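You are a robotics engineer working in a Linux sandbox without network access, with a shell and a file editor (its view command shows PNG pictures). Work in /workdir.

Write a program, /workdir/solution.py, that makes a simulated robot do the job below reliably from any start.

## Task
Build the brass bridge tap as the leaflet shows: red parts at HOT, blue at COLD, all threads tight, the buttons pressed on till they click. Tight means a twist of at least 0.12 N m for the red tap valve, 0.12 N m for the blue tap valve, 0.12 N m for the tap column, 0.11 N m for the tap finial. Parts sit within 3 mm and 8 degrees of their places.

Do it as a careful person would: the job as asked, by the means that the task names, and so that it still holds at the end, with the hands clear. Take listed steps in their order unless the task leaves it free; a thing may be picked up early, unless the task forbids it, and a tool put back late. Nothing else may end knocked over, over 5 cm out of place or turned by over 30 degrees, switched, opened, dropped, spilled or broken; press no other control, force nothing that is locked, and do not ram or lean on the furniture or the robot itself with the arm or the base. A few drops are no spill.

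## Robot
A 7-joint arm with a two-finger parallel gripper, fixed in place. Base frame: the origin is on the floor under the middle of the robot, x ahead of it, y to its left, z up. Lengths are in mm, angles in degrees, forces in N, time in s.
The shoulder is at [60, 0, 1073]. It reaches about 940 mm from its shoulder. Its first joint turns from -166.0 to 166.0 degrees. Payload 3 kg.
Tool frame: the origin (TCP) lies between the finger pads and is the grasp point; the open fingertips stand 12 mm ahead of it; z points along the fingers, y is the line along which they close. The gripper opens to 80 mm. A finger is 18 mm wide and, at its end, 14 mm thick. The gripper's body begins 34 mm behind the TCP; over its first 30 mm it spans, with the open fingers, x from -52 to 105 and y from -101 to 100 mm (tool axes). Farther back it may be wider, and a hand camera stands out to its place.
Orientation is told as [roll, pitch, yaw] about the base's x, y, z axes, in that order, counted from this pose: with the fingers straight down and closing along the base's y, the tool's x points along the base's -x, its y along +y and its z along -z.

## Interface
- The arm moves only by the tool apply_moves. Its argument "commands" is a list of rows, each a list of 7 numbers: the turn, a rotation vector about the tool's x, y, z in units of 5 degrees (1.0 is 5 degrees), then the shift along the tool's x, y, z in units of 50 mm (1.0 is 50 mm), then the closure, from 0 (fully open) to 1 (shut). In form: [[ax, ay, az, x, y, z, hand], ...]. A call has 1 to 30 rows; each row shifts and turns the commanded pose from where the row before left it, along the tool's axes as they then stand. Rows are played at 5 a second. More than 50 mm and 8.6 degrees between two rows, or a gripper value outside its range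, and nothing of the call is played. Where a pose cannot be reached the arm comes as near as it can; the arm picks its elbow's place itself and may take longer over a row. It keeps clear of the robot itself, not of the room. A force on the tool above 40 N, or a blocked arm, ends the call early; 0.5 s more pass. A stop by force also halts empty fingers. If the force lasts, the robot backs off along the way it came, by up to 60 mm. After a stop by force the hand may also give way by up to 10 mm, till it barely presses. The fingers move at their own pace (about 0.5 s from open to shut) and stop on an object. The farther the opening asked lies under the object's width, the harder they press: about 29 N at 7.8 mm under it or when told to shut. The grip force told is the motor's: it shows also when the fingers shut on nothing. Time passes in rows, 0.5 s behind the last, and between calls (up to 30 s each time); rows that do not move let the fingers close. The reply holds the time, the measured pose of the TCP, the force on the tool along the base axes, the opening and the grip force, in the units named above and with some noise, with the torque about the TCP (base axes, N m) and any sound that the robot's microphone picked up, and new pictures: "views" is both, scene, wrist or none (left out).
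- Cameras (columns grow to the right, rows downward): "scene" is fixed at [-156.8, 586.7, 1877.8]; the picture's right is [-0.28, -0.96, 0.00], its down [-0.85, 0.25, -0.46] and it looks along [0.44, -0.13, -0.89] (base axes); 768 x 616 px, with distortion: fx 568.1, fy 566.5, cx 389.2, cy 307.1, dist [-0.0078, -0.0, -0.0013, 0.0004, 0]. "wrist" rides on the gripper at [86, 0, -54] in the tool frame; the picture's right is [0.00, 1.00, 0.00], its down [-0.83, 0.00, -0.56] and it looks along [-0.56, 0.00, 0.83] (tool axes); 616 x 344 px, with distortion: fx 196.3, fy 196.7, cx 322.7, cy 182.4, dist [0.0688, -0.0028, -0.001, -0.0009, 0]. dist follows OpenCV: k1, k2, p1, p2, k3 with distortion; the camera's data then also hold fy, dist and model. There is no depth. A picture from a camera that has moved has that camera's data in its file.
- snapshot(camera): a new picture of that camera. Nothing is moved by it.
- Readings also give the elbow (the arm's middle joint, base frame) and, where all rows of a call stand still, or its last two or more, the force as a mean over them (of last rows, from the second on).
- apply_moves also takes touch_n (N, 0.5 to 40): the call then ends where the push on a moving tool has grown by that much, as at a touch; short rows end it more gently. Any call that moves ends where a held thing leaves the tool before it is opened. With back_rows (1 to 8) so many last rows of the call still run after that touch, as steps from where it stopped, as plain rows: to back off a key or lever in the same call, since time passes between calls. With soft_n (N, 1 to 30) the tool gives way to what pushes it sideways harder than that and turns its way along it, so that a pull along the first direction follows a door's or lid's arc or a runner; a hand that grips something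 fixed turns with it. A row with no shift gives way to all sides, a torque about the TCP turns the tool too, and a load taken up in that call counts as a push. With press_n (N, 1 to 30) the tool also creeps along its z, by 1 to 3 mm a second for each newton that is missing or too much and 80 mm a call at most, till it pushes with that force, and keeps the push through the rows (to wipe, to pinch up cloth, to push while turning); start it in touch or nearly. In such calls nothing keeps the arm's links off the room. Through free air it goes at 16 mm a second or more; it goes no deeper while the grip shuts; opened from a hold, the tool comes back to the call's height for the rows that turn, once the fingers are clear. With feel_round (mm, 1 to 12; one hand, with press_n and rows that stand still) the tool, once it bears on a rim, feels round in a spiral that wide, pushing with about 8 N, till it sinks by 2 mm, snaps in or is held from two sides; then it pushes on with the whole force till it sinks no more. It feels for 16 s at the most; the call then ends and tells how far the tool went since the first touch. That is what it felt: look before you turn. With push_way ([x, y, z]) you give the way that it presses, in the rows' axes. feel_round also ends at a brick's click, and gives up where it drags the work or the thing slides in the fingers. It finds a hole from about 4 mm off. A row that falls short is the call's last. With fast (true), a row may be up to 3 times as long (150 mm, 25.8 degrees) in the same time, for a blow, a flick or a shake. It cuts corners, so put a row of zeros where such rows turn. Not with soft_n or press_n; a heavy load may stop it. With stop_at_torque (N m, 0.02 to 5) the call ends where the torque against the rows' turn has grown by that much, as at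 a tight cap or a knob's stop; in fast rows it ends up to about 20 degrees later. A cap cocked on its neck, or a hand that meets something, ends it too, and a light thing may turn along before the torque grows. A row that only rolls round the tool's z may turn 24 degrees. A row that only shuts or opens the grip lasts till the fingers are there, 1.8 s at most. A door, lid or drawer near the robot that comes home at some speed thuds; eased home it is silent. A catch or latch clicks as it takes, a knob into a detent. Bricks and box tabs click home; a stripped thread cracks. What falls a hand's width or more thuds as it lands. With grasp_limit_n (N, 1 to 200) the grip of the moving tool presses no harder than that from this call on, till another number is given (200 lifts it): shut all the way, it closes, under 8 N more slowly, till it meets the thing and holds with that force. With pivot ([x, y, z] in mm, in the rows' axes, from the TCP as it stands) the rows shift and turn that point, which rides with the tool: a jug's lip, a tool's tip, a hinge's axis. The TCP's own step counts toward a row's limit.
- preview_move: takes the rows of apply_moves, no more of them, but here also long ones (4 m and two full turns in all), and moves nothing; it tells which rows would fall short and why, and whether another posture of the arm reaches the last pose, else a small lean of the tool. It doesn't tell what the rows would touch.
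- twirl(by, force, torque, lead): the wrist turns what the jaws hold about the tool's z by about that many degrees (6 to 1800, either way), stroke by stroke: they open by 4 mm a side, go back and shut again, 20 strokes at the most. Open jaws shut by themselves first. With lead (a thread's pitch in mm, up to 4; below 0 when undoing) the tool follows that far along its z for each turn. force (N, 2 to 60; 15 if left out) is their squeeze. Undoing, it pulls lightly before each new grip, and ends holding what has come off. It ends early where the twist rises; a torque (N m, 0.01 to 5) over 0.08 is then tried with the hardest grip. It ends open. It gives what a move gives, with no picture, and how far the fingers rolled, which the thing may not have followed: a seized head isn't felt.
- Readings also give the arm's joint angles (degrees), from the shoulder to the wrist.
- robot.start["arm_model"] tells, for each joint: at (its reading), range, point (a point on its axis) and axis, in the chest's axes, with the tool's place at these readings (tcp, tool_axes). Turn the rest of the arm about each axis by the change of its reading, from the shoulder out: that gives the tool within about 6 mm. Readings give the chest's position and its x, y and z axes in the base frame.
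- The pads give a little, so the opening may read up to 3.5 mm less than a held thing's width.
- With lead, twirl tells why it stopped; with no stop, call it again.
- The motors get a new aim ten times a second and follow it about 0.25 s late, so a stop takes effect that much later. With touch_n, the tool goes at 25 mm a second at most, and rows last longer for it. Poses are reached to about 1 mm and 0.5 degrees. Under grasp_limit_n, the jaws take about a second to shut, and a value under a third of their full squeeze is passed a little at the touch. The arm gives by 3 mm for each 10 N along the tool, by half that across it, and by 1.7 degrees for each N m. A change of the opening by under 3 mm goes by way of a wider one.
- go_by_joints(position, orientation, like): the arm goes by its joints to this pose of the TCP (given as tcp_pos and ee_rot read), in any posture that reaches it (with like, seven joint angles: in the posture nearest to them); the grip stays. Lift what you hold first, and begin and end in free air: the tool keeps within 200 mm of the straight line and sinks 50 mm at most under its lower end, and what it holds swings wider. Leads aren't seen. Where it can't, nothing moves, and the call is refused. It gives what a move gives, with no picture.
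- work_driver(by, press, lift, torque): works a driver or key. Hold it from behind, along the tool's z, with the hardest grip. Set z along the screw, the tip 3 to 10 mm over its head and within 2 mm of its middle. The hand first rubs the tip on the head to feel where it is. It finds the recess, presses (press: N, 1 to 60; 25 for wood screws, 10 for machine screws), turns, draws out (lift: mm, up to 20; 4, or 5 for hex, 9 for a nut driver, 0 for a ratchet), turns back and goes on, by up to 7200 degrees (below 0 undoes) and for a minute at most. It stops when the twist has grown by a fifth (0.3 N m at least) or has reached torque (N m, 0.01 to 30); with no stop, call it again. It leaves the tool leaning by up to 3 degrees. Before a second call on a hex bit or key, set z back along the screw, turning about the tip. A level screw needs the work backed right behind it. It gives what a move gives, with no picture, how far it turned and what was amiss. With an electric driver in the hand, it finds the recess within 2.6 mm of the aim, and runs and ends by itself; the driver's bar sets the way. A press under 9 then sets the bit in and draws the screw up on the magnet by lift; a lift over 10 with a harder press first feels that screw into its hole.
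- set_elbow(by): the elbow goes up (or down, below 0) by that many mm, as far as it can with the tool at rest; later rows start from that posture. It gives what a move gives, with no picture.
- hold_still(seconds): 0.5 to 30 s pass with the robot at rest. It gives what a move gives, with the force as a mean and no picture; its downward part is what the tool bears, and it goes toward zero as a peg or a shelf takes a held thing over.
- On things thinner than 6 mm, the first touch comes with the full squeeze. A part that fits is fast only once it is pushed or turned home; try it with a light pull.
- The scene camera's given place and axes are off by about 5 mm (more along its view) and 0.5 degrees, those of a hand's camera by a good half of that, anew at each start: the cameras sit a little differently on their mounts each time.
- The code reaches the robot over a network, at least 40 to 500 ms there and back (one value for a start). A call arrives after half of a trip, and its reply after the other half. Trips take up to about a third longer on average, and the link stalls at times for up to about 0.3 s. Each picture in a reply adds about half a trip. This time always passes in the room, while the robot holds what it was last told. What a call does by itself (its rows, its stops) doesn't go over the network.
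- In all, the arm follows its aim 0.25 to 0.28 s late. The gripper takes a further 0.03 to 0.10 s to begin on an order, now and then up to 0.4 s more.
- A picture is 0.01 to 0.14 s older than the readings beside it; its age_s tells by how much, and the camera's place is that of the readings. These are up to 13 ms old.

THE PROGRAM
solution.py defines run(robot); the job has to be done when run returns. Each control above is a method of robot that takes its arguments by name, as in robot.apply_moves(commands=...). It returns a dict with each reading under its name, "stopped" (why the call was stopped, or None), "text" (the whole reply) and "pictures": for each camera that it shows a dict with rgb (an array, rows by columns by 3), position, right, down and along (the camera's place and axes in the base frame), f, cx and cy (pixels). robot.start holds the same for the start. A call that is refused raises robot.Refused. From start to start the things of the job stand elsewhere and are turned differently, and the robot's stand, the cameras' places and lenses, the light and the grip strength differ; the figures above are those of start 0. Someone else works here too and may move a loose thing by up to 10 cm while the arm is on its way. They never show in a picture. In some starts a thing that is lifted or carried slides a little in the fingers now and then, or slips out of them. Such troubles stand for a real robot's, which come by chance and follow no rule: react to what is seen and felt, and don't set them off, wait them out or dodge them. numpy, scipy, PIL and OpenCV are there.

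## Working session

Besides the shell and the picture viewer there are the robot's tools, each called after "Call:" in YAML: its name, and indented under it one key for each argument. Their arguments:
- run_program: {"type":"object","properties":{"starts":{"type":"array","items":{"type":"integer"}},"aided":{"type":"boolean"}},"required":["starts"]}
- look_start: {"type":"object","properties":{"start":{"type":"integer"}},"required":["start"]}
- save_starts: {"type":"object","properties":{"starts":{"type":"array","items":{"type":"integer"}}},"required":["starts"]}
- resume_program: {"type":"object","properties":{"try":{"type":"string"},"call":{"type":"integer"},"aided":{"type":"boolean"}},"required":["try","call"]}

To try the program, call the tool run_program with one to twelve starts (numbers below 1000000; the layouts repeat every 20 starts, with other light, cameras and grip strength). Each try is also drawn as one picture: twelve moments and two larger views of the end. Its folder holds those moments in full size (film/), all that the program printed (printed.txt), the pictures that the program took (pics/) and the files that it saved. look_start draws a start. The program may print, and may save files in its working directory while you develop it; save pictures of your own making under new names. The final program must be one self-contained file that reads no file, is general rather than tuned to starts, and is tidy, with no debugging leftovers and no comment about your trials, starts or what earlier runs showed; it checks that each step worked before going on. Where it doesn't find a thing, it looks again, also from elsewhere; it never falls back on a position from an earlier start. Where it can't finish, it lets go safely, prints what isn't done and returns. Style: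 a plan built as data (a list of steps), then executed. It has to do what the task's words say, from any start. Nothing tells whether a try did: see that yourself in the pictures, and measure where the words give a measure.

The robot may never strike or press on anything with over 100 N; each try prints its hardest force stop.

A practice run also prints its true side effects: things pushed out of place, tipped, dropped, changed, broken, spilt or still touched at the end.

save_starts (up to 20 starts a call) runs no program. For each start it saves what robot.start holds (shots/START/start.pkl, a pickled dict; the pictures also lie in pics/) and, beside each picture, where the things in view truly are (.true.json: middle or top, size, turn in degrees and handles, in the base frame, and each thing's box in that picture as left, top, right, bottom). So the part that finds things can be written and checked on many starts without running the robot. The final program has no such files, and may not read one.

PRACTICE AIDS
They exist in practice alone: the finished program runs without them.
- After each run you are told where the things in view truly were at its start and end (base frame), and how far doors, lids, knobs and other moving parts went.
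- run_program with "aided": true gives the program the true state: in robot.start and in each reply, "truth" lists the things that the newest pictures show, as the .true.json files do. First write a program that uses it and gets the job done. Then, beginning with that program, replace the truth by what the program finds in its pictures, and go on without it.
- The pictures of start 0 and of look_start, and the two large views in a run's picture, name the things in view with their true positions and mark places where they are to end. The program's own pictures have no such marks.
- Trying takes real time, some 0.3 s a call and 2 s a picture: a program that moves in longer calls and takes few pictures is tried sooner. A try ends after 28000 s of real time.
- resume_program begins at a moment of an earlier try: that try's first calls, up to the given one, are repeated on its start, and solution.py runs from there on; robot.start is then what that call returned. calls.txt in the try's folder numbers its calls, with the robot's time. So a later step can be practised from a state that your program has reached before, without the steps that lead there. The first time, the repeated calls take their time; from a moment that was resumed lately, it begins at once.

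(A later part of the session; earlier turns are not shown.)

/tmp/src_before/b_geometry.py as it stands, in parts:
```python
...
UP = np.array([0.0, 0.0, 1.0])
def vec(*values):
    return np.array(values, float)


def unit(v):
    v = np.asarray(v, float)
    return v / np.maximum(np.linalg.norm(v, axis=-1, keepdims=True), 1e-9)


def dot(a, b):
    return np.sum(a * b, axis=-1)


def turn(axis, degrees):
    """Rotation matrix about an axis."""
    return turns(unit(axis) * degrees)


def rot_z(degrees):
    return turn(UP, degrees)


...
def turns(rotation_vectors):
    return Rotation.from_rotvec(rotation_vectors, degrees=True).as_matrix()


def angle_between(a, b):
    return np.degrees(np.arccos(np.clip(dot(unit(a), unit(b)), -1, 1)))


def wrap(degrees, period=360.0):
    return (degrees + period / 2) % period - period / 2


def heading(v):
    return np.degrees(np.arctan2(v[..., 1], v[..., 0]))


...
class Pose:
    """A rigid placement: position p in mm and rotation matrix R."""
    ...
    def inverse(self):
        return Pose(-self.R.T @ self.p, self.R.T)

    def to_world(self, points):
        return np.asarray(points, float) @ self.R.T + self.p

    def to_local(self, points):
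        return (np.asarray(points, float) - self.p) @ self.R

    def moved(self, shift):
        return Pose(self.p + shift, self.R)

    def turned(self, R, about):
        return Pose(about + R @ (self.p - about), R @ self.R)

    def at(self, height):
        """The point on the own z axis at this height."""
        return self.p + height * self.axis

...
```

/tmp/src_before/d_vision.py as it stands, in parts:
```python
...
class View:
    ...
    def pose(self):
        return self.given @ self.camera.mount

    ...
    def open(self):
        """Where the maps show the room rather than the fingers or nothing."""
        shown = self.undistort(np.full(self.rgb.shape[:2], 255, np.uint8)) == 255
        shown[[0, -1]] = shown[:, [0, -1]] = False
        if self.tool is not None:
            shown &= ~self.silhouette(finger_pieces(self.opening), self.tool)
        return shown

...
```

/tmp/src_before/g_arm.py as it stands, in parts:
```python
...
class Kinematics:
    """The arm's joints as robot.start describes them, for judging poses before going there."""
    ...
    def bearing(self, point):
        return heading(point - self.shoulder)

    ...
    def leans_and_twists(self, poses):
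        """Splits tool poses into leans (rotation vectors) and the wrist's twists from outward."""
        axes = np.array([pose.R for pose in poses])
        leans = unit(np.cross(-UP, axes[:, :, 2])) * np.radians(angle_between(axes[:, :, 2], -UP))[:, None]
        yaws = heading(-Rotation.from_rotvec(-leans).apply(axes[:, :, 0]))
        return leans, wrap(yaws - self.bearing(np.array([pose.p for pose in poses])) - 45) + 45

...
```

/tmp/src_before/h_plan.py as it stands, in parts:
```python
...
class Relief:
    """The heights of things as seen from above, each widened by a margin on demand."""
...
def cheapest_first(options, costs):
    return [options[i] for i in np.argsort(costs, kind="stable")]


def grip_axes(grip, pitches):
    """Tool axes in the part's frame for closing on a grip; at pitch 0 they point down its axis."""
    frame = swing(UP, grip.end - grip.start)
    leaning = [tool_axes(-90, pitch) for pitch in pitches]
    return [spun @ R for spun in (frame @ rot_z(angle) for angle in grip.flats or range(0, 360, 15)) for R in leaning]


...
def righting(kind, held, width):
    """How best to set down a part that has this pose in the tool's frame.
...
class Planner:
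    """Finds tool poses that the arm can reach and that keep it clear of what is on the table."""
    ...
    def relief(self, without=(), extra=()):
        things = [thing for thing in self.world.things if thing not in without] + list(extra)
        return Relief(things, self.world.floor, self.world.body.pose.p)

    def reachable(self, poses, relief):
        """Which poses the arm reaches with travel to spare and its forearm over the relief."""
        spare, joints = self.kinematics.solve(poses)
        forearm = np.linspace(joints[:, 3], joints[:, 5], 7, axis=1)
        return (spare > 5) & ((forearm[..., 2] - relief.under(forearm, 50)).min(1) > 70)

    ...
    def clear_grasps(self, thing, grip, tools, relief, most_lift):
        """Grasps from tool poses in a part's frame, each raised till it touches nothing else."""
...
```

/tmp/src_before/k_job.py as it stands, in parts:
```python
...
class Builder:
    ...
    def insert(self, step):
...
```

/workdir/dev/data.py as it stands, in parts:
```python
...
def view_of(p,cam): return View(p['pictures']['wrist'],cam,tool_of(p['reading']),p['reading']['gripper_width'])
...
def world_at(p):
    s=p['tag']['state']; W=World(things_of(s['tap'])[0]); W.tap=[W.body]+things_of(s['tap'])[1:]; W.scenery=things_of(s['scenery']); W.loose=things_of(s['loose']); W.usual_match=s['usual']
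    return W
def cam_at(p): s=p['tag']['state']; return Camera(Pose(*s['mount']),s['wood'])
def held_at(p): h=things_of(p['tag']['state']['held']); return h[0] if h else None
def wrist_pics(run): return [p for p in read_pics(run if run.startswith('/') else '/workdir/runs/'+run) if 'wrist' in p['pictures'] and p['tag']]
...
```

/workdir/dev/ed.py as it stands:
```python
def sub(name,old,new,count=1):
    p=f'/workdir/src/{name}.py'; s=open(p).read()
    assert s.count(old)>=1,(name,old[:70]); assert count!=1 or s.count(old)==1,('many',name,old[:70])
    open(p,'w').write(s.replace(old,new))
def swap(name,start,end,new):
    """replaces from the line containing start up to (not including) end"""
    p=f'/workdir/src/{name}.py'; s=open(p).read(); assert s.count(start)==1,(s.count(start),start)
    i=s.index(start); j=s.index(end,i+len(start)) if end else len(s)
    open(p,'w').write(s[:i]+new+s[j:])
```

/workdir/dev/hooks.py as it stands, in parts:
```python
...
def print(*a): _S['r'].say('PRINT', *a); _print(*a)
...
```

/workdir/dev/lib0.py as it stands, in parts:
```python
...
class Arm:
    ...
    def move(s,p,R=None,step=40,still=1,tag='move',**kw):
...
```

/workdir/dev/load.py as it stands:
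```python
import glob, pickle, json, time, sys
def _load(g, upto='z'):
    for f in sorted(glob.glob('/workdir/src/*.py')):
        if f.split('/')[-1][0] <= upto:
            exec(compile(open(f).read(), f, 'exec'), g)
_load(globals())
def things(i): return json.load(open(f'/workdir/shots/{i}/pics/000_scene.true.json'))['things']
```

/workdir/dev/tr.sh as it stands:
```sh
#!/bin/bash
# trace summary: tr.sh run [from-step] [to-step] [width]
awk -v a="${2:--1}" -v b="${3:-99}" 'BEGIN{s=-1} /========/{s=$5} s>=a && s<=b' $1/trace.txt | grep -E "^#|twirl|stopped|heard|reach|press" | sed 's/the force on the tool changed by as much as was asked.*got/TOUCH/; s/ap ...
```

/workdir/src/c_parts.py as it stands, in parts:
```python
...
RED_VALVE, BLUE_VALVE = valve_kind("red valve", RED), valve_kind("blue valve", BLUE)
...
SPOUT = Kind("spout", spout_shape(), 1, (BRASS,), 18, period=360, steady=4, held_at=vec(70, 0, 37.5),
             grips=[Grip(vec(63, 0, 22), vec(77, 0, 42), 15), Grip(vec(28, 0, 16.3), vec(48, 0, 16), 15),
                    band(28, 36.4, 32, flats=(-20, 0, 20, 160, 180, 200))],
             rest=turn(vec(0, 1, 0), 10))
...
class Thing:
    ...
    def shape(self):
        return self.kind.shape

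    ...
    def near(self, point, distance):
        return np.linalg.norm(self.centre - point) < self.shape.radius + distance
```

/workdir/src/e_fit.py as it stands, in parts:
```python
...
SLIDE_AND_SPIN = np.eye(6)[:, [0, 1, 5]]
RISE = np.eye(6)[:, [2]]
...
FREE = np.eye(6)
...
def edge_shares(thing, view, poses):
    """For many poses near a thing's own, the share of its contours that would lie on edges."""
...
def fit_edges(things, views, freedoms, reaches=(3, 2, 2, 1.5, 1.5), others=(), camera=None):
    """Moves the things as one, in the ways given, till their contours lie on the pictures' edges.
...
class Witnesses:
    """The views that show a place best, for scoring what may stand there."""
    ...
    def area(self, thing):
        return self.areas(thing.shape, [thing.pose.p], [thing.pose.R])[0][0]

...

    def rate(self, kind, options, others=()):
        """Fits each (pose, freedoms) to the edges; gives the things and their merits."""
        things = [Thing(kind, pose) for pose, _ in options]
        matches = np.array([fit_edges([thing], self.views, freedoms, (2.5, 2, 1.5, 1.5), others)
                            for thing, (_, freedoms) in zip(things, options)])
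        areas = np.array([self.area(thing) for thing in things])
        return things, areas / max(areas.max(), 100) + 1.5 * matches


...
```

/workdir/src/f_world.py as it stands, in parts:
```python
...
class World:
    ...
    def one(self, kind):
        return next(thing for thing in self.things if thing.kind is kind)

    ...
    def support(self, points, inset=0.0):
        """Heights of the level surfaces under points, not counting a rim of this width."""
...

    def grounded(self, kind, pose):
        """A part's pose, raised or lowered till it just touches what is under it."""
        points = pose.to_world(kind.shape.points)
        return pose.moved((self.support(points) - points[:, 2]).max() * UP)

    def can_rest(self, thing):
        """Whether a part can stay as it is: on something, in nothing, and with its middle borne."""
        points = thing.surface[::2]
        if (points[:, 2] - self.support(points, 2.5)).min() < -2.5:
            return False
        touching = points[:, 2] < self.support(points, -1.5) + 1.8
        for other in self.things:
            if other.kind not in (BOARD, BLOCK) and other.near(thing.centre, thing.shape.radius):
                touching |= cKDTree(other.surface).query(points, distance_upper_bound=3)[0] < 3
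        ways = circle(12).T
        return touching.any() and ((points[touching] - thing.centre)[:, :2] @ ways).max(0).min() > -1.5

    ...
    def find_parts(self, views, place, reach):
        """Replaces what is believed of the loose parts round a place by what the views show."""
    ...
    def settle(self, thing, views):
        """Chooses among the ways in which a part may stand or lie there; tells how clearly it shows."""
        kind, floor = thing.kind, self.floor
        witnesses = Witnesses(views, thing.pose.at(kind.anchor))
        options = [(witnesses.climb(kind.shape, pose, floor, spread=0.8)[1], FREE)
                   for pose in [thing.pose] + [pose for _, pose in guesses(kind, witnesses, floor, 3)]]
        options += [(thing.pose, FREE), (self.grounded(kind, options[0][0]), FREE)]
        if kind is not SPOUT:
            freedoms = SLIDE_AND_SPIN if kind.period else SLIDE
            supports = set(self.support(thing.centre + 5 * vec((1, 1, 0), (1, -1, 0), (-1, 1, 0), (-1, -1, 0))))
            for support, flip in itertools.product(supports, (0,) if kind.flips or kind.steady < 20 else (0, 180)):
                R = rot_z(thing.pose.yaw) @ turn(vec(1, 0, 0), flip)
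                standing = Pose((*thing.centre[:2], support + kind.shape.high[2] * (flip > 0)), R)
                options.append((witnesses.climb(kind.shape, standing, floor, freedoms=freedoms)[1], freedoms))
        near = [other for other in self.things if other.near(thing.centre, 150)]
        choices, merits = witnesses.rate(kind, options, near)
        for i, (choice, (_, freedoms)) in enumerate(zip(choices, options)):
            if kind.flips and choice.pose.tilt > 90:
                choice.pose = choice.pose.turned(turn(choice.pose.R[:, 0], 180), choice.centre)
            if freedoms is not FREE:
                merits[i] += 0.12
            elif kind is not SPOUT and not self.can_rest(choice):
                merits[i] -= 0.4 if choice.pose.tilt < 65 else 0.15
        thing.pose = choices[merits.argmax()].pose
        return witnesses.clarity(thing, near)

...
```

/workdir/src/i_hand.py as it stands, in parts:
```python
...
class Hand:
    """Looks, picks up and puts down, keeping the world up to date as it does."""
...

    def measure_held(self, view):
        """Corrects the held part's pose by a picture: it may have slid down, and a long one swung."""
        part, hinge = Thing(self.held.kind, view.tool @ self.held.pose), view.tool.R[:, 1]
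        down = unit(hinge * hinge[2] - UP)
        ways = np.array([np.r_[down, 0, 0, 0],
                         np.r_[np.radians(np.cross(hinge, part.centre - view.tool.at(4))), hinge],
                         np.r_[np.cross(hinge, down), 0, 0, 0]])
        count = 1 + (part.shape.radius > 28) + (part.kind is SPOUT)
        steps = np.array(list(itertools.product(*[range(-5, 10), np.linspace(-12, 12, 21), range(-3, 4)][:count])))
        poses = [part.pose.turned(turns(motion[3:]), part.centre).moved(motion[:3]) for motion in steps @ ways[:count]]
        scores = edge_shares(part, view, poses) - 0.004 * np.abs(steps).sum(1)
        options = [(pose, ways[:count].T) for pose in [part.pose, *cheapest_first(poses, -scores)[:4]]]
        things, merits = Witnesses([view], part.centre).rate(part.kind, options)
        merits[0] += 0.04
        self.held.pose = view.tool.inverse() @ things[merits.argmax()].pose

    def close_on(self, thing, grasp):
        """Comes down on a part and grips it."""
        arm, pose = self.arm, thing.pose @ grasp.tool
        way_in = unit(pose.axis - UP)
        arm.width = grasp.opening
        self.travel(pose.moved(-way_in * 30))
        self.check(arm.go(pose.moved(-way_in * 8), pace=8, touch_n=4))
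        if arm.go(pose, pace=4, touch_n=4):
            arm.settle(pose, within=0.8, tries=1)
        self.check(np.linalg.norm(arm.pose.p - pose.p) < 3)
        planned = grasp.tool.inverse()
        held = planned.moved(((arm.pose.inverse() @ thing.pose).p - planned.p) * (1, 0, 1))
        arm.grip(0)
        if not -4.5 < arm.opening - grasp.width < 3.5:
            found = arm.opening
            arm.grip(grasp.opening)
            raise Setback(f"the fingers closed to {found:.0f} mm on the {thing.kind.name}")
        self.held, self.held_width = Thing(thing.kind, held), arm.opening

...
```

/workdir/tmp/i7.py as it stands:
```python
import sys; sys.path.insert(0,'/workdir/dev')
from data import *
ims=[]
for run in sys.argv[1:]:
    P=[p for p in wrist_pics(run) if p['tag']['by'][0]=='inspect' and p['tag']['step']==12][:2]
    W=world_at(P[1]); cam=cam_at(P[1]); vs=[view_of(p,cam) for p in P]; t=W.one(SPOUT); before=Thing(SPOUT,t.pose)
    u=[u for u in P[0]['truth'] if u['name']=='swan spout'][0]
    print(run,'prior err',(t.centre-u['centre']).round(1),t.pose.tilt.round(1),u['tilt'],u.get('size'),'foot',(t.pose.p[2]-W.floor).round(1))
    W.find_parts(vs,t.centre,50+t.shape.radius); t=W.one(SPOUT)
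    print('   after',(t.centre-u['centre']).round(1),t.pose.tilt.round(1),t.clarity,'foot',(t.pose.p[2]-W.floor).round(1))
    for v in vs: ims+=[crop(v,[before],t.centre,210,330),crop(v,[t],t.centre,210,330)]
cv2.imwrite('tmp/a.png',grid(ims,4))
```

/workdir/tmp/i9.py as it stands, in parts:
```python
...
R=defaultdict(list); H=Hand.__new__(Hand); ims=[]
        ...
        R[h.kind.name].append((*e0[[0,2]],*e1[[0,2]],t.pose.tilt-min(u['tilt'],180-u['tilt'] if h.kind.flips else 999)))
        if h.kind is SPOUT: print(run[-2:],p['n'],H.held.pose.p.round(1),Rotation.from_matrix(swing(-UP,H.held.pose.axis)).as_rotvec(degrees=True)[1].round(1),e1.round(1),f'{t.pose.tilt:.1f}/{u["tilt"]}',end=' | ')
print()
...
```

```bash
cd /workdir && cat > tmp/j1.py <<'EOF'
import sys; sys.path.insert(0,'/workdir/dev')
from data import *
old=Witnesses.rate; cur={}
def rate(s,kind,options,others=()):
    T,M=old(s,kind,options,others)
    if kind is SPOUT:
        for t,m,(p0,_) in zip(T,M,options): print('    start',cur['f'](p0.to_world(SPOUT.shape.centre)).round(1),'end',cur['f'](t.centre).round(1),f'tilt {t.pose.tilt:.1f} area {s.area(t):.0f} match {fit_edges([Thing(kind,t.pose)],s.views,RISE,(1.5,),others):.2f} merit {m:.2f}')
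    return T,M
Witnesses.rate=rate
H=Hand.__new__(Hand)
for run in sys.argv[1:]:
    A=wrist_pics(run)
    P=[p for p in A if p['tag']['by'][0]=='inspect' and p['tag']['step']==12][:2]
    W=world_at(P[1]); cam=cam_at(P[1]); vs=[view_of(p,cam) for p in P]; t=W.one(SPOUT)
    u=[u for u in P[0]['truth'] if u['name']=='swan spout'][0]; cur['f']=lambda c:c-u['centre']
    print(run,'peg'); W.find_parts(vs,t.centre,50+t.shape.radius)
    p=[p for p in A if p['tag']['by'][0]=='aim' and held_at(p).kind is SPOUT][0]
    v=view_of(p,cam); u=[u for u in p['truth'] if u['name']=='swan spout'][0]; cur['f']=lambda c:v.tool.to_local(c)-v.tool.to_local(u['centre'])
    print('held'); H.held=held_at(p); H.measure_held(v)
EOF
python tmp/j1.py 013_start40 013_start42
```

```text
013_start40 peg
    start [ 1.1 -0.3 -8.5] end [ 1.3 -0.2 -5.9] tilt 4.9 area 3034 match 0.52 merit 1.70
    start [  2.4  -2.9 -17.8] end [  1.3  -0.5 -10.1] tilt 7.9 area 3062 match 0.51 merit 1.77
    start [ -0.4  -6.3 -13.7] end [  0.8  -8.6 -17.8] tilt 66.2 area 1339 match 0.09 merit 0.58
    start [ -6.  -10.4 -28.1] end [ -7.8  -8.9 -23.5] tilt 101.0 area 1335 match 0.10 merit 0.56
    start [ 1.2  0.6 -2.4] end [ 1.1  0.1 -3.5] tilt 4.6 area 2806 match 0.53 merit 1.73
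    start [ 1.1 -0.3 -3. ] end [ 1.1  0.1 -3.6] tilt 4.5 area 2819 match 0.56 merit 1.76
held
    start [-1.5  0.7  5.1] end [-1.6  0.7  5.9] tilt 0.1 area 1838 match 0.17 merit 1.26
    start [-0.5  0.7  4.1] end [-0.4  0.7  4.2] tilt 0.3 area 1597 match 0.16 merit 1.13
    start [-0.5  0.7  5.1] end [-0.5  0.7  5. ] tilt 0.9 area 1556 match 0.18 merit 1.11
    start [-0.5  0.7  3.2] end [-0.6  0.7  4.1] tilt 0.9 area 1679 match 0.17 merit 1.18
    start [-0.5  0.7  5.1] end [-0.5  0.7  4.9] tilt 0.3 area 1616 match 0.16 merit 1.15
013_start42 peg
    start [ 0.7 -1.1 -9.1] end [-0.  -0.7 -5.6] tilt 5.7 area 2858 match 0.46 merit 1.76
    start [  0.9  -1.6 -13.9] end [-0.4 -0.4 -7.2] tilt 7.4 area 2931 match 0.46 merit 1.71
    start [ -5.3 -10.2 -22.3] end [ -4.5 -11.1 -25.1] tilt 75.0 area 1681 match 0.10 merit 0.72
    start [ -4.   -9.7 -30.2] end [ -1.3 -12.1 -35.9] tilt 90.7 area 1520 match 0.20 merit 0.81
    start [-0.4  0.1 -3.2] end [-0.  -0.8 -3.9] tilt 4.5 area 2691 match 0.54 merit 1.71
    start [ 0.7 -1.1 -4.8] end [ 0.2 -0.9 -4.3] tilt 4.7 area 2749 match 0.55 merit 1.75
held
    start [-1.8 -0.1  7.4] end [-1.6 -0.1  7.1] tilt 0.8 area 1603 match 0.17 merit 1.26
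    start [-0.8 -0.1  5.3] end [-0.8 -0.1  3.8] tilt 0.2 area 1404 match 0.14 merit 1.09
    start [-0.7 -0.1  2.4] end [-0.7 -0.1  1.9] tilt 1.2 area 1366 match 0.15 merit 1.08
    start [-0.8 -0.1  7.3] end [-1.2 -0.1  8.4] tilt 3.1 area 1522 match 0.16 merit 1.21
    start [-0.8 -0.1  4.4] end [-0.8 -0.1  3.7] tilt 0.3 area 1426 match 0.15 merit 1.11
```

```bash
cd /workdir && python - <<'EOF'
import sys; sys.path.insert(0,'dev')
from ed import *
swap('i_hand','    def measure_held(','    def close_on','''    def measure_held(self, view):
        """Corrects the held part's pose by a picture: it may have slid down, and a long one swung.

        The pads fix its place across them, so what the fit finds there is the camera's error.
        """
        part, hinge = Thing(self.held.kind, view.tool @ self.held.pose), view.tool.R[:, 1]
        down = unit(hinge * hinge[2] - UP)
        ways = np.array([np.r_[hinge, 0, 0, 0], np.r_[down, 0, 0, 0],
                         np.r_[np.radians(np.cross(hinge, part.centre - view.tool.at(4))), hinge],
                         np.r_[np.cross(hinge, down), 0, 0, 0]])
        ways = ways[:2 + (part.shape.radius > 28) + (part.kind is SPOUT)]
        ranges = [(-0.6, 0, 0.6), range(-5, 10), np.linspace(-12, 12, 21), range(-3, 4)]
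        steps = np.array(list(itertools.product(*ranges[:len(ways)])))
        motions, centre = steps @ ways, part.centre
        poses = [part.pose.turned(R, centre).moved(shift) for R, shift in zip(turns(motions[:, 3:]), motions[:, :3])]
        scores = edge_shares(part, view, poses) - 0.004 * np.abs(steps).sum(1)
        options = [(pose, ways.T) for pose in [part.pose, *cheapest_first(poses, -scores)[:5]]]
        things, merits = Witnesses([view], centre).rate(part.kind, options, by_colour=part.kind is not SPOUT)
        merits[0] += 0.04
        best = things[merits.argmax()]
        self.held.pose = view.tool.inverse() @ best.pose.moved(hinge * dot(hinge, centre - best.centre))

''')
sub('e_fit','def rate(self, kind, options, others=()):','def rate(self, kind, options, others=(), by_colour=True):')
sub('e_fit','return things, areas / max','return things, by_colour * areas / max')
sub('f_world','''        options += [(thing.pose, FREE), (self.grounded(kind, options[0][0]), FREE)]
        if kind is not SPOUT:
''','''        options.append((thing.pose, FREE))
        if kind is SPOUT:
            options += [self.standing_spout(pose) for pose, _ in options if pose.tilt < 30]
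        else:
''')
swap('f_world','    def grounded(','    def can_rest','''    def standing_spout(self, pose):
        """A spout's pose with its hub set on what is under it, and the ways in which it can then move."""
        pose = Pose((*pose.p[:2], self.support(pose.p) + 1.8), rot_z(pose.yaw) @ turn(vec(0, 1, 0), pose.tilt))
        hinge = pose.R[:, 1]
        nodding = np.r_[np.radians(np.cross(hinge, pose.R @ SPOUT.shape.centre)), hinge]
        return pose, np.column_stack([SLIDE_AND_SPIN, nodding])

''')
EOF
sed -i 's/def rate(s,kind,options,others=()):/def rate(s,kind,options,others=(),**k):/; s/T,M=old(s,kind,options,others)/T,M=old(s,kind,options,others,**k)/' tmp/j1.py
sed -i "s/if h.kind is SPOUT: print(run\[-2:\],p\['n'\],H.held.pose.p.round(1),/if h.kind is SPOUT: print(p['n'],H.held.pose.p[[0,2]].round(1),/; s/e1.round(1),f/e1[[0,2]].round(1),f/" tmp/i9.py
python tmp/i9.py 013_start40 013_start42 013_start54 013_start49; python tmp/i7.py 013_start40 013_start42 013_start54 013_start49
```

```text
514 [72.8 34.7] 1.0 [0.5 2.9] 0.8/2 | 517 [72.8 34.6] 0.8 [0.9 2.6] 9.6/7 | 519 [71.4 34.6] -1.0 [-0.2  1.1] 6.1/5 | 558 [63.5 25.1] 76.8 [ 0.8 -1.5] 96.6/98 | 579 [35.  24.1] 56.0 [-0.6 -1.1] 94.3/93 | 595 [67.6 40.7] -3.3 [0.4 0.6] 3.6/4 | 598 [68.3 40.8] -2.8 [0.1 1.3] 8.3/7 | 601 [69.3 40.7] -1.3 [0.4 2.3] 15.6/13 | 603 [67.9 41.1] -3.0 [-0.2  1.5] 14.4/14 | 319 [70.3 34. ] -0.9 [-0.6  2.8] 0.5/3 | 322 [69.4 34.6] -2.3 [-0.5  1.7] 7.9/7 | 324 [70.3 34.9] -1.2 [-0.5  2.7] 9.9/8 | 328 [70.1 34.7] -1.0 [-1.2  1.8] 12.9/11 | 333 [70.4 34.2] -1.4 [0.1 1.9] 16.6/15 | 338 [70.8 34.6] -1.1 [-0.8  2.2] 16.6/14 | 344 [70.3 33.7] -1.3 [-0.7  1.6] 16.3/14 | 350 [70.9 34.2] -1.1 [-0.4  2.3] 15.7/13 | 355 [70.3 34.5] -1.2 [-0.3  2.2] 15.8/14 | 375 [68.6 36.9] -0.9 [-0.5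  0.2] 0.8/1 | 378 [69.5 35.9] 0.8 [-0.4  2.4] 10.0/8 | 381 [70.2 36.3] 1.1 [-0.2  2.8] 18.4/16 | 384 [69.9 35.6] 1.0 [-0.   2.5] 18.5/16 | 385 [69.9 35.6] 0.8 [0.4 1.3] 18.3/16 | 405 [68.8 36.3] -1.1 [0.  0.2] 1.6/2 | 408 [68.6 36.6] -0.9 [-0.7  1.2] 7.1/7 | 411 [70.2 36.2] 0.9 [-0.3  2.7] 16.3/14 | 415 [69.6 35.8] 0.2 [-0.5  1.7] 19.3/18 | 416 [69.6 35.7] 0.2 [-0.4  1.5] 19.3/18 | 437 [67.9 36.7] -0.7 [-0.9  0.8] 0.8/1 | 440 [68.3 36.6] -0.5 [-0.4  1.2] 6.6/6 | 443 [69.3 36.4] 1.0 [-0.4  1.6] 12.6/11 | 379 [-40.7  18. ] -9.3 [-1.4  2. ] 11.7/10 | 408 [-69.4  36.3] 1.6 [-1. -0.] 1.8/2 | 412 [-69.8  34.2] 0.3 [-1.3 -0.9] 6.0/4 | 414 [-69.1  36.6] 2.0 [-0.7  0.1] 2.2/2 | 416 [-68.8  37.1] 2.4 [-0.9 -0.6] 2.0/1 | 421 [-69.9  33.5] -0.5 [ 0.2 -0.5] 1.2/1 | 427 [-68.8  36. ] 1.4 [-0.5 -0.1] 0.3/1 | 
column       6 prior z 0.3 0.2 fit x -0.2 0.3 z -0.2 0.8 -1.9 0.6 tilt 1.1
seat         12 prior z 0.0 0.6 fit x -0.0 0.5 z -0.3 0.8 -2.0 0.8 tilt 1.9
red valve    4 prior z -0.0 0.3 fit x -0.4 0.4 z 0.1 0.2 -0.2 0.4 tilt 3.7
blue valve   14 prior z -0.0 0.8 fit x 0.1 1.3 z -0.3 0.7 -1.7 0.9 tilt 3.8
red button   11 prior z 0.6 0.5 fit x -0.7 0.6 z -0.3 0.9 -1.6 1.4 tilt 2.9
cover        8 prior z 0.2 0.4 fit x -0.1 0.7 z -0.1 0.6 -0.9 0.8 tilt 0.8
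handle       11 prior z 0.4 0.5 fit x 0.3 0.5 z -0.1 0.5 -0.8 1.1 tilt 3.8
blue button  6 prior z -0.2 1.9 fit x 0.4 0.7 z -1.4 0.7 -2.7 -0.6 tilt 35.7
seal         5 prior z 0.2 0.3 fit x 0.1 0.6 z 0.2 0.7 -0.7 1.0 tilt 0.7
spout        38 prior z 3.3 2.3 fit x -0.3 0.5 z 1.3 1.2 -1.5 2.9 tilt 2.7
finial       1 prior z 0.1 0.0 fit x 0.1 0.0 z -0.5 0.0 -0.5 -0.5 tilt 1.5
013_start40 prior err [ 1.2  0.6 -2.4] 5.7 4 [35.0, 173.0, 70.0] foot 14.3
   after [ 0.7  0.5 -2.2] 5.1 0.18727949291078327 foot 13.8
013_start42 prior err [-0.4  0.1 -3.2] 5.2 4 [35.0, 173.0, 70.0] foot 13.2
   after [-0.5 -0.3 -2.5] 5.2 0.1612557945511516 foot 13.8
013_start54 prior err [-0.1  1.5 -1.4] 10.0 10 [35.0, 173.0, 70.0] foot 2.0
   after [ 0.4  1.4 -1.5] 10.0 0.3526231753370667 foot 1.8
013_start49 prior err [-0.3 -1.7 -0. ] 10.5 10 [35.0, 173.0, 70.0] foot 3.6
   after [-0.1 -1.6  0.2] 10.8 0.5119869076851463 foot 4.2
```

```bash
cd /workdir && for r in 40 42 49 54; do echo "== $r grip $(grep -m1 -o 'w=12.[0-9] g=[0-9.]*' runs/013_start$r/trace.txt)"; grep " twirl " runs/013_start$r/trace.txt | sed 's/twirl by=1800 force=15 torqu=0.2 lead=2.0//; s/ r=.* w=/ w=/; s/g=.*fingers//; s/the twist at the wrist rose to the torque asked for/TIGHT/' | cut -c1-260; done
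```

```text
== 40 grip w=12.4 g=28.7
117  t=333.6 p=[419.2,630.9,1016.1] w=33.4  rolled: 1065.0 strokes: 8 stopped: TIGHT
309  t=810.4 p=[569.1,549.5,1015.9] w=33.6  rolled: 1075.0 strokes: 8 stopped: TIGHT
459  t=1143.7 p=[493.2,588.1,1085.5] w=21.7  rolled: 1040.0 strokes: 7
460  t=1209.5 p=[489.6,591.7,1087.0] w=21.7  rolled: 900.0 strokes: 6
461  t=1235.0 p=[495.9,587.8,1087.2] w=21.7  rolled: 134.0 strokes: 3 stopped: it turns too hard, or the strokes slip, at about 0.19 N m
462  t=1302.4 p=[494.1,587.0,1090.5] w=21.7  rolled: 940.0 strokes: 6
463  t=1366.7 p=[493.2,587.6,1091.9] w=21.7  rolled: 900.0 strokes: 6
464  t=1431.9 p=[497.3,584.0,1092.9] w=21.7  rolled: 900.0 strokes: 6
476  t=1514.4 p=[494.6,586.8,1086.2] w=21.6  rolled: 900.0 strokes: 6
477  t=1581.7 p=[496.1,585.3,1088.2] w=21.6  rolled: 900.0 strokes: 6
478  t=1608.5 p=[491.7,588.5,1089.2] w=21.5  rolled: 149.0 strokes: 3 stopped: TIGHT
== 42 grip w=12.5 g=43.8
118  t=312.2 p=[233.1,578.0,1014.2] w=34.3  rolled: 1030.0 strokes: 7
119  t=334.3 p=[232.9,578.1,1014.5] w=34.3  rolled: 31.0 strokes: 2 stopped: TIGHT
138  t=431.9 p=[360.7,465.5,1011.7] w=34.8  rolled: 1031.0 strokes: 8 stopped: TIGHT
282  t=760.9 p=[296.5,521.5,1085.4] w=21.9  rolled: 1020.0 strokes: 7
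283  t=804.0 p=[297.0,521.7,1085.5] w=21.2  rolled: 270.0 strokes: 5 stopped: TIGHT
== 49 grip w=12.6 g=41.9
107  t=322.5 p=[320.2,587.4,1014.9] w=33.4  rolled: 1060.0 strokes: 7
108  t=343.1 p=[320.5,587.0,1014.7] w=34.3  rolled: 2.0 strokes: 2 stopped: TIGHT
127  t=440.2 p=[447.0,472.1,1014.5] w=34.8  rolled: 670.0 strokes: 9
128  t=484.3 p=[446.4,472.8,1012.3] w=34.8  rolled: 395.0 strokes: 5 stopped: TIGHT
287  t=837.1 p=[383.5,529.7,1085.1] w=21.8  rolled: 1040.0 strokes: 7
288  t=903.3 p=[383.7,529.8,1086.6] w=21.9  rolled: 890.0 strokes: 6
289  t=930.2 p=[385.1,529.2,1087.4] w=21.5  rolled: 157.0 strokes: 3 stopped: TIGHT
== 54 grip w=12.8 g=40.1
142  t=403.0 p=[384.8,576.6,1014.2] w=33.3  rolled: 1060.0 strokes: 7
143  t=423.7 p=[384.7,576.8,1013.8] w=34.6  rolled: 11.0 strokes: 2 stopped: TIGHT
159  t=515.5 p=[506.0,458.0,1014.2] w=33.5  rolled: 1040.0 strokes: 7
160  t=537.1 p=[506.1,458.0,1013.9] w=34.5  rolled: 21.0 strokes: 2 stopped: TIGHT
298  t=867.7 p=[445.3,517.1,1085.4] w=21.9  rolled: 1030.0 strokes: 7
299  t=933.3 p=[443.1,516.5,1086.6] w=21.9  rolled: 900.0 strokes: 6
300  t=999.1 p=[441.7,519.6,1088.5] w=21.9  rolled: 900.0 strokes: 6
301  t=1066.6 p=[444.8,517.4,1090.3] w=21.9  rolled: 900.0 strokes: 6
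302  t=1132.3 p=[447.2,517.0,1091.2] w=21.9  rolled: 900.0 strokes: 6
303  t=1198.2 p=[444.7,518.1,1093.5] w=21.9  rolled: 900.0 strokes: 6
315  t=1281.5 p=[444.3,517.1,1086.0] w=22.0  rolled: 900.0 strokes: 6
316  t=1349.1 p=[443.0,518.3,1088.9] w=22.0  rolled: 900.0 strokes: 6
317  t=1416.0 p=[445.2,517.3,1090.8] w=21.8  rolled: 900.0 strokes: 6
318  t=1482.3 p=[446.5,516.7,1092.3] w=21.8  rolled: 900.0 strokes: 6
319  t=1518.8 p=[446.0,517.6,1092.4] w=21.7  rolled: 272.0 strokes: 4 stopped: TIGHT
```

```bash
cd /workdir && bash dev/tr.sh runs/013_start49 0 2 170 | grep -v "track_tap True" | head -40; bash dev/tr.sh runs/013_start40 3 3 150 | grep -v "track_tap True" | head -42
```

```text
# > carry_out ======== 0 seat at HOT t=72.6 cpu=109
# > shift spout
# < inspect spout c=[446.3,620.9,928.2] tilt=11 m=0.58 err=[0.3,-1.1,-0.8] truetilt=10 cpu=6.6
# > pick spout cost=3.1 open=46 lean=11
41 n=5 t=120.7 p=[498.4,579.0,966.2] F=[0.0,0.1,1.1] T=[0.05,0.02,0.03] w=0.0 g=30.2 stopped in row 4: the held thing left the tool
# PRINT seat at HOT: the spout slipped out of the fingers
# < inspect seat c=[308.8,739.8,910.] tilt=0 m=0.58 err=[-0.2,-0.2,0.] truetilt=0 cpu=33.8
# > pick seat cost=3.2 open=32 lean=0
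# < pick held p=[0.,0.,16.5] tilt=[0.,0.,0.] w=16.4
# < measure_held held p=[0.,-0.,16.8] tilt=[0.,0.,0.]
# < lower True foot=85.7
# < gauge seat at HOT dz=-0.0 yaw=0.0 tilt=0 views=1
# > carry_out ======== 1 seat at COLD t=175.9 cpu=155
# > shift cover
# < inspect None cpu=5.3
# > shift spout
# < inspect spout c=[410.1,662.6,928.8] tilt=11 m=0.57 err=[0.1,-1.4,-0.2] truetilt=10 cpu=5.0
# > pick spout cost=3.0 open=46 lean=11
73 n=5 t=206.3 p=[461.1,620.2,969.3] F=[0.2,0.2,1.5] T=[0.04,0.01,0.01] w=0.0 g=32.6 stopped in row 4: the held thing left the tool
# PRINT seat at COLD: the spout slipped out of the fingers
# < inspect seat c=[151.1,606.2,928.] tilt=0 m=0.63 err=[0.1,-0.8,0.] truetilt=0 cpu=2.4
# > pick seat cost=3.2 open=32 lean=0
# < pick held p=[0.4,0.,17.3] tilt=[0.,0.,0.] w=16.4
# < measure_held held p=[0.4,0.,17.] tilt=[0.,0.,0.]
# < lower True foot=85.3
# < gauge seat at COLD dz=-0.0 yaw=0.0 tilt=0 views=1
# > carry_out ======== 2 red valve at HOT t=231.6 cpu=174
# < inspect red valve c=[267.1,500.1,932.9] tilt=0 m=0.44 err=[0.1,-0.9,-0.1] truetilt=0 cpu=3.1
# > pick red valve cost=4.5 open=40 lean=0
# < pick held p=[-0.2,0.,28.3] tilt=[0.,0.,0.] w=23.0
# < measure_held held p=[1.1,0.,28.2] tilt=[0.,3.2,0.]
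106 n=6 touch=5 t=258.2 p=[320.9,585.1,1020.6] F=[-0.5,-0.2,0.1] T=[0.01,0.05,0.03] w=21.0 g=42.3 stopped in row 5: TOUCH
# < lower True foot=88.4
107 twirl by=1800 force=15 torqu=0.2 lead=2.0 t=322.5 p=[320.2,587.4,1014.9] F=[-1.5,0.4,-0.3] T=[0.0,0.02,0.01] w=33.4 g=0.1  fingers rolled: 1060.0 strokes: 7
108 twirl by=1800 force=15 torqu=0.2 lead=2.0 t=343.1 p=[320.5,587.0,1014.7] F=[-0.4,-0.5,-0.2] T=[0.01,0.03,0.01] w=34.3 g=0.0  fingers rolled: 2.0 strokes: 2 stopped: t
# < gauge red valve at HOT dz=-0.1 yaw=0.0 tilt=0 views=1
# > carry_out ======== 3 blue valve at COLD t=335.3 cpu=149
# < inspect blue valve c=[71.6,734.6,933.] tilt=0 m=0.36 err=[0.6,1.6,0.] truetilt=0 cpu=2.2
# > pick blue valve cost=3.8 open=40 lean=0
# < pick held p=[-0.,0.,27.9] tilt=[0.,0.,0.] w=23.7
130 n=17 t=357.6 p=[267.3,663.0,1093.5] F=[5.7,-0.7,-0.5] T=[0.1,0.45,0.04] w=0.0 g=22.4 stopped in row 8: the held thing left the tool
# PRINT blue valve at COLD: the blue valve slipped out of the fingers
# < gauge blue valve at COLD None views=2
# > search blue valve
# < inspect blue valve c=[160.1,755.9,916.] tilt=90 m=0.39 err=[0.1,0.9,1.] truetilt=90 cpu=2.9
# > shift blue valve
# > pick blue valve cost=60.3 open=21 lean=20
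# < pick held p=[-46.4,-1.6,3.6] tilt=[-0.,-100.,-0.] w=7.4
# > put_down 
# < measure_held held p=[-46.4,-1.6,3.7] tilt=[-0.,-100.,-0.]
# < put_down blue valve c=[311.4,510.6,934.2] tilt=24 m=0.50 err=[-27.6,-18.4,19.2] truetilt=90
# < inspect blue valve c=[339.3,530.1,916.] tilt=92 m=0.28 err=[0.3,1.1,1.] truetilt=90 cpu=5.7
# > shift blue valve
# > pick blue valve cost=42.6 open=38 lean=17
# < pick held p=[-13.5,0.4,10.2] tilt=[0.,-76.,0.] w=24.2
# > put_down 
# < measure_held held p=[-11.8,0.4,13.7] tilt=[0.,-67.8,0.]
171 n=9 touch=2.5 t=451.3 p=[300.9,503.4,925.5] F=[-0.4,-0.2,0.9] T=[0.0,0.01,-0.03] w=24.2 g=29.2 stopped in row 9: TOUCH
# < put_down blue valve c=[310.3,510.8,934.8] tilt=20 m=0.50 err=[-31.7,-13.2,19.8] truetilt=90
# < inspect blue valve c=[342.,525.1,914.9] tilt=92 m=0.33 err=[0.,1.1,-0.1] truetilt=90 cpu=7.3
# > shift blue valve
# > pick blue valve cost=44.9 open=38 lean=8
# < pick held p=[-14.8,0.,5.9] tilt=[0.,-84.,0.] w=24.1
# > put_down 
# < measure_held held p=[-14.9,0.,5.2] tilt=[0.,-84.,0.]
190 n=9 touch=2.5 t=491.9 p=[301.0,504.9,923.8] F=[0.5,0.0,1.2] T=[-0.05,0.02,0.0] w=24.1 g=29.3 stopped in row 9: TOUCH
# < put_down blue valve c=[309.3,511.9,932.6] tilt=36 m=0.50 err=[-27.7,-10.1,17.6] truetilt=90 cpu=1.2
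# < inspect blue valve c=[337.6,522.9,914.9] tilt=90 m=0.35 err=[0.6,0.9,-0.1] truetilt=90 cpu=7.2
# > shift blue valve
# > pick blue valve cost=41.0 open=40 lean=30
# < pick held p=[11.5,0.2,15.8] tilt=[0.,60.,0.] w=24.1
# > put_down 
# < measure_held held p=[11.5,0.2,15.8] tilt=[0.,60.,0.]
208 n=9 touch=2.5 t=535.0 p=[300.3,504.8,928.1] F=[-0.5,0.2,0.8] T=[0.05,0.01,-0.01] w=24.1 g=29.3 stopped in row 9: TOUCH
# < put_down blue valve c=[309.5,512.7,934.1] tilt=28 m=0.50 err=[-22.5,-19.3,19.1] truetilt=90
# < inspect blue valve c=[332.7,532.7,915.3] tilt=90 m=0.42 err=[0.7,0.7,0.3] truetilt=90 cpu=8.6
# > shift blue valve
# > pick blue valve cost=41.9 open=38 lean=30
```

```bash
cd /workdir && cat > tmp/j2.py <<'EOF'
import sys; sys.path.insert(0,'/workdir/dev')
from data import *
run='013_start40'; A=wrist_pics(run); K=Kinematics(pickle.load(open(f'runs/{run}/start.pkl','rb')))
P=[p for p in A if p['tag']['by'][0]=='inspect' and p['tag']['step']==3]
print([p['n'] for p in P])
for a,b in list(zip(P[::2],P[1::2]))[1:4]:
    W=world_at(b); cam=cam_at(b); vs=[view_of(p,cam) for p in (a,b)]; t=W.one(BLUE_VALVE); W.find_parts(vs,t.centre,80); t=W.one(BLUE_VALVE)
    pl=Planner(K,W); rel=pl.relief([t]); print(b['n'],t.centre.round(),'axis heading rel',wrap(heading(t.pose.axis)-K.bearing(t.centre)).round(),'near',[(o.kind.name,round(np.linalg.norm(o.centre-t.centre))) for o in W.things if o is not t and o.near(t.centre,90)])
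    for name,r in (('real',rel),('empty',Relief([],W.floor,W.body.pose.p))):
        grip=t.kind.grips[2]
        tools=[Pose(grip.middle-R@vec(0,0,d),R) for R in grip_axes(grip,range(-180,180,8)) for d in (1,6)]
        G=pl.clear_grasps(t,grip,tools,r,16); C=[righting(t.kind,g.tool.inverse(),grip.width)[0] for g in G]
        good=[g for g,c in zip(G,C) if c<25]
        print('  ',name,len(G),'min cost',min(C,default=0).round(1) if C else None,'good',len(good),'reachable',pl.reachable([t.pose@g.tool for g in good],r).sum() if good else 0, 'twists',K.leans_and_twists([t.pose@g.tool for g in good])[1][:3].round() if good else '', 'leans',sorted({round(angle_between((t.pose@g.tool).axis,-UP)) for g in good}))
EOF
python tmp/j2.py; bash dev/tr.sh runs/013_start40 3 3 150 | grep -E "pick blue|< put_down" | tail -8
```

```text
[122, 124, 140, 142, 157, 159, 161, 163, 175, 177, 179, 181, 194, 196, 198, 200, 212, 214, 216, 218, 230, 232, 234, 236, 249, 251, 265, 267, 269, 271, 285, 287]
142 [160. 756. 916.] axis heading rel -30.0 near [('parts block', 101), ('column', 131)]
   real 2 min cost 38.2 good 0 reachable 0 twists  leans []
   empty 252 min cost 1.1 good 48 reachable 4 twists [-30. -30. -30.] leans [14, 20, 22, 26, 27, 30, 33, 34, 46, 54]
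159 [339. 530. 915.] axis heading rel -33.0 near [('body', 172), ('parts block', 187), ('blue button', 97)]
   real 152 min cost 38.2 good 0 reachable 0 twists  leans []
   empty 256 min cost 1.6 good 48 reachable 48 twists [-35. -35. -28.] leans [14, 17, 22, 24, 30, 31, 46, 47]
163 [339. 530. 916.] axis heading rel -33.0 near [('body', 171), ('parts block', 188), ('blue button', 98)]
   real 142 min cost 39.6 good 0 reachable 0 twists  leans []
   empty 268 min cost 1.6 good 48 reachable 48 twists [-36. -36. -30.] leans [17, 18, 25, 32, 33, 48]
# > pick blue valve cost=41.9 open=38 lean=30
# < put_down blue valve c=[309.2,511.4,934.2] tilt=28 m=0.50 err=[-14.8,-25.6,19.2] truetilt=90 cpu=1.2
# > pick blue valve cost=42.2 open=30 lean=23
# < put_down blue valve c=[309.7,511.7,935.2] tilt=24 m=0.50 err=[-12.3,-29.3,20.2] truetilt=90 cpu=1.3
# < put_down red button c=[549.3,285.8,925.6] tilt=4 m=0.50 err=[1.3,0.8,1.6] truetilt=0 cpu=1.1
# > pick blue valve cost=10.4 open=30 lean=20
# < put_down blue valve c=[310.6,511.1,934.9] tilt=0 m=0.50 err=[-1.4,1.1,1.9] truetilt=0 cpu=1.1
# > pick blue valve cost=3.8 open=40 lean=0
```

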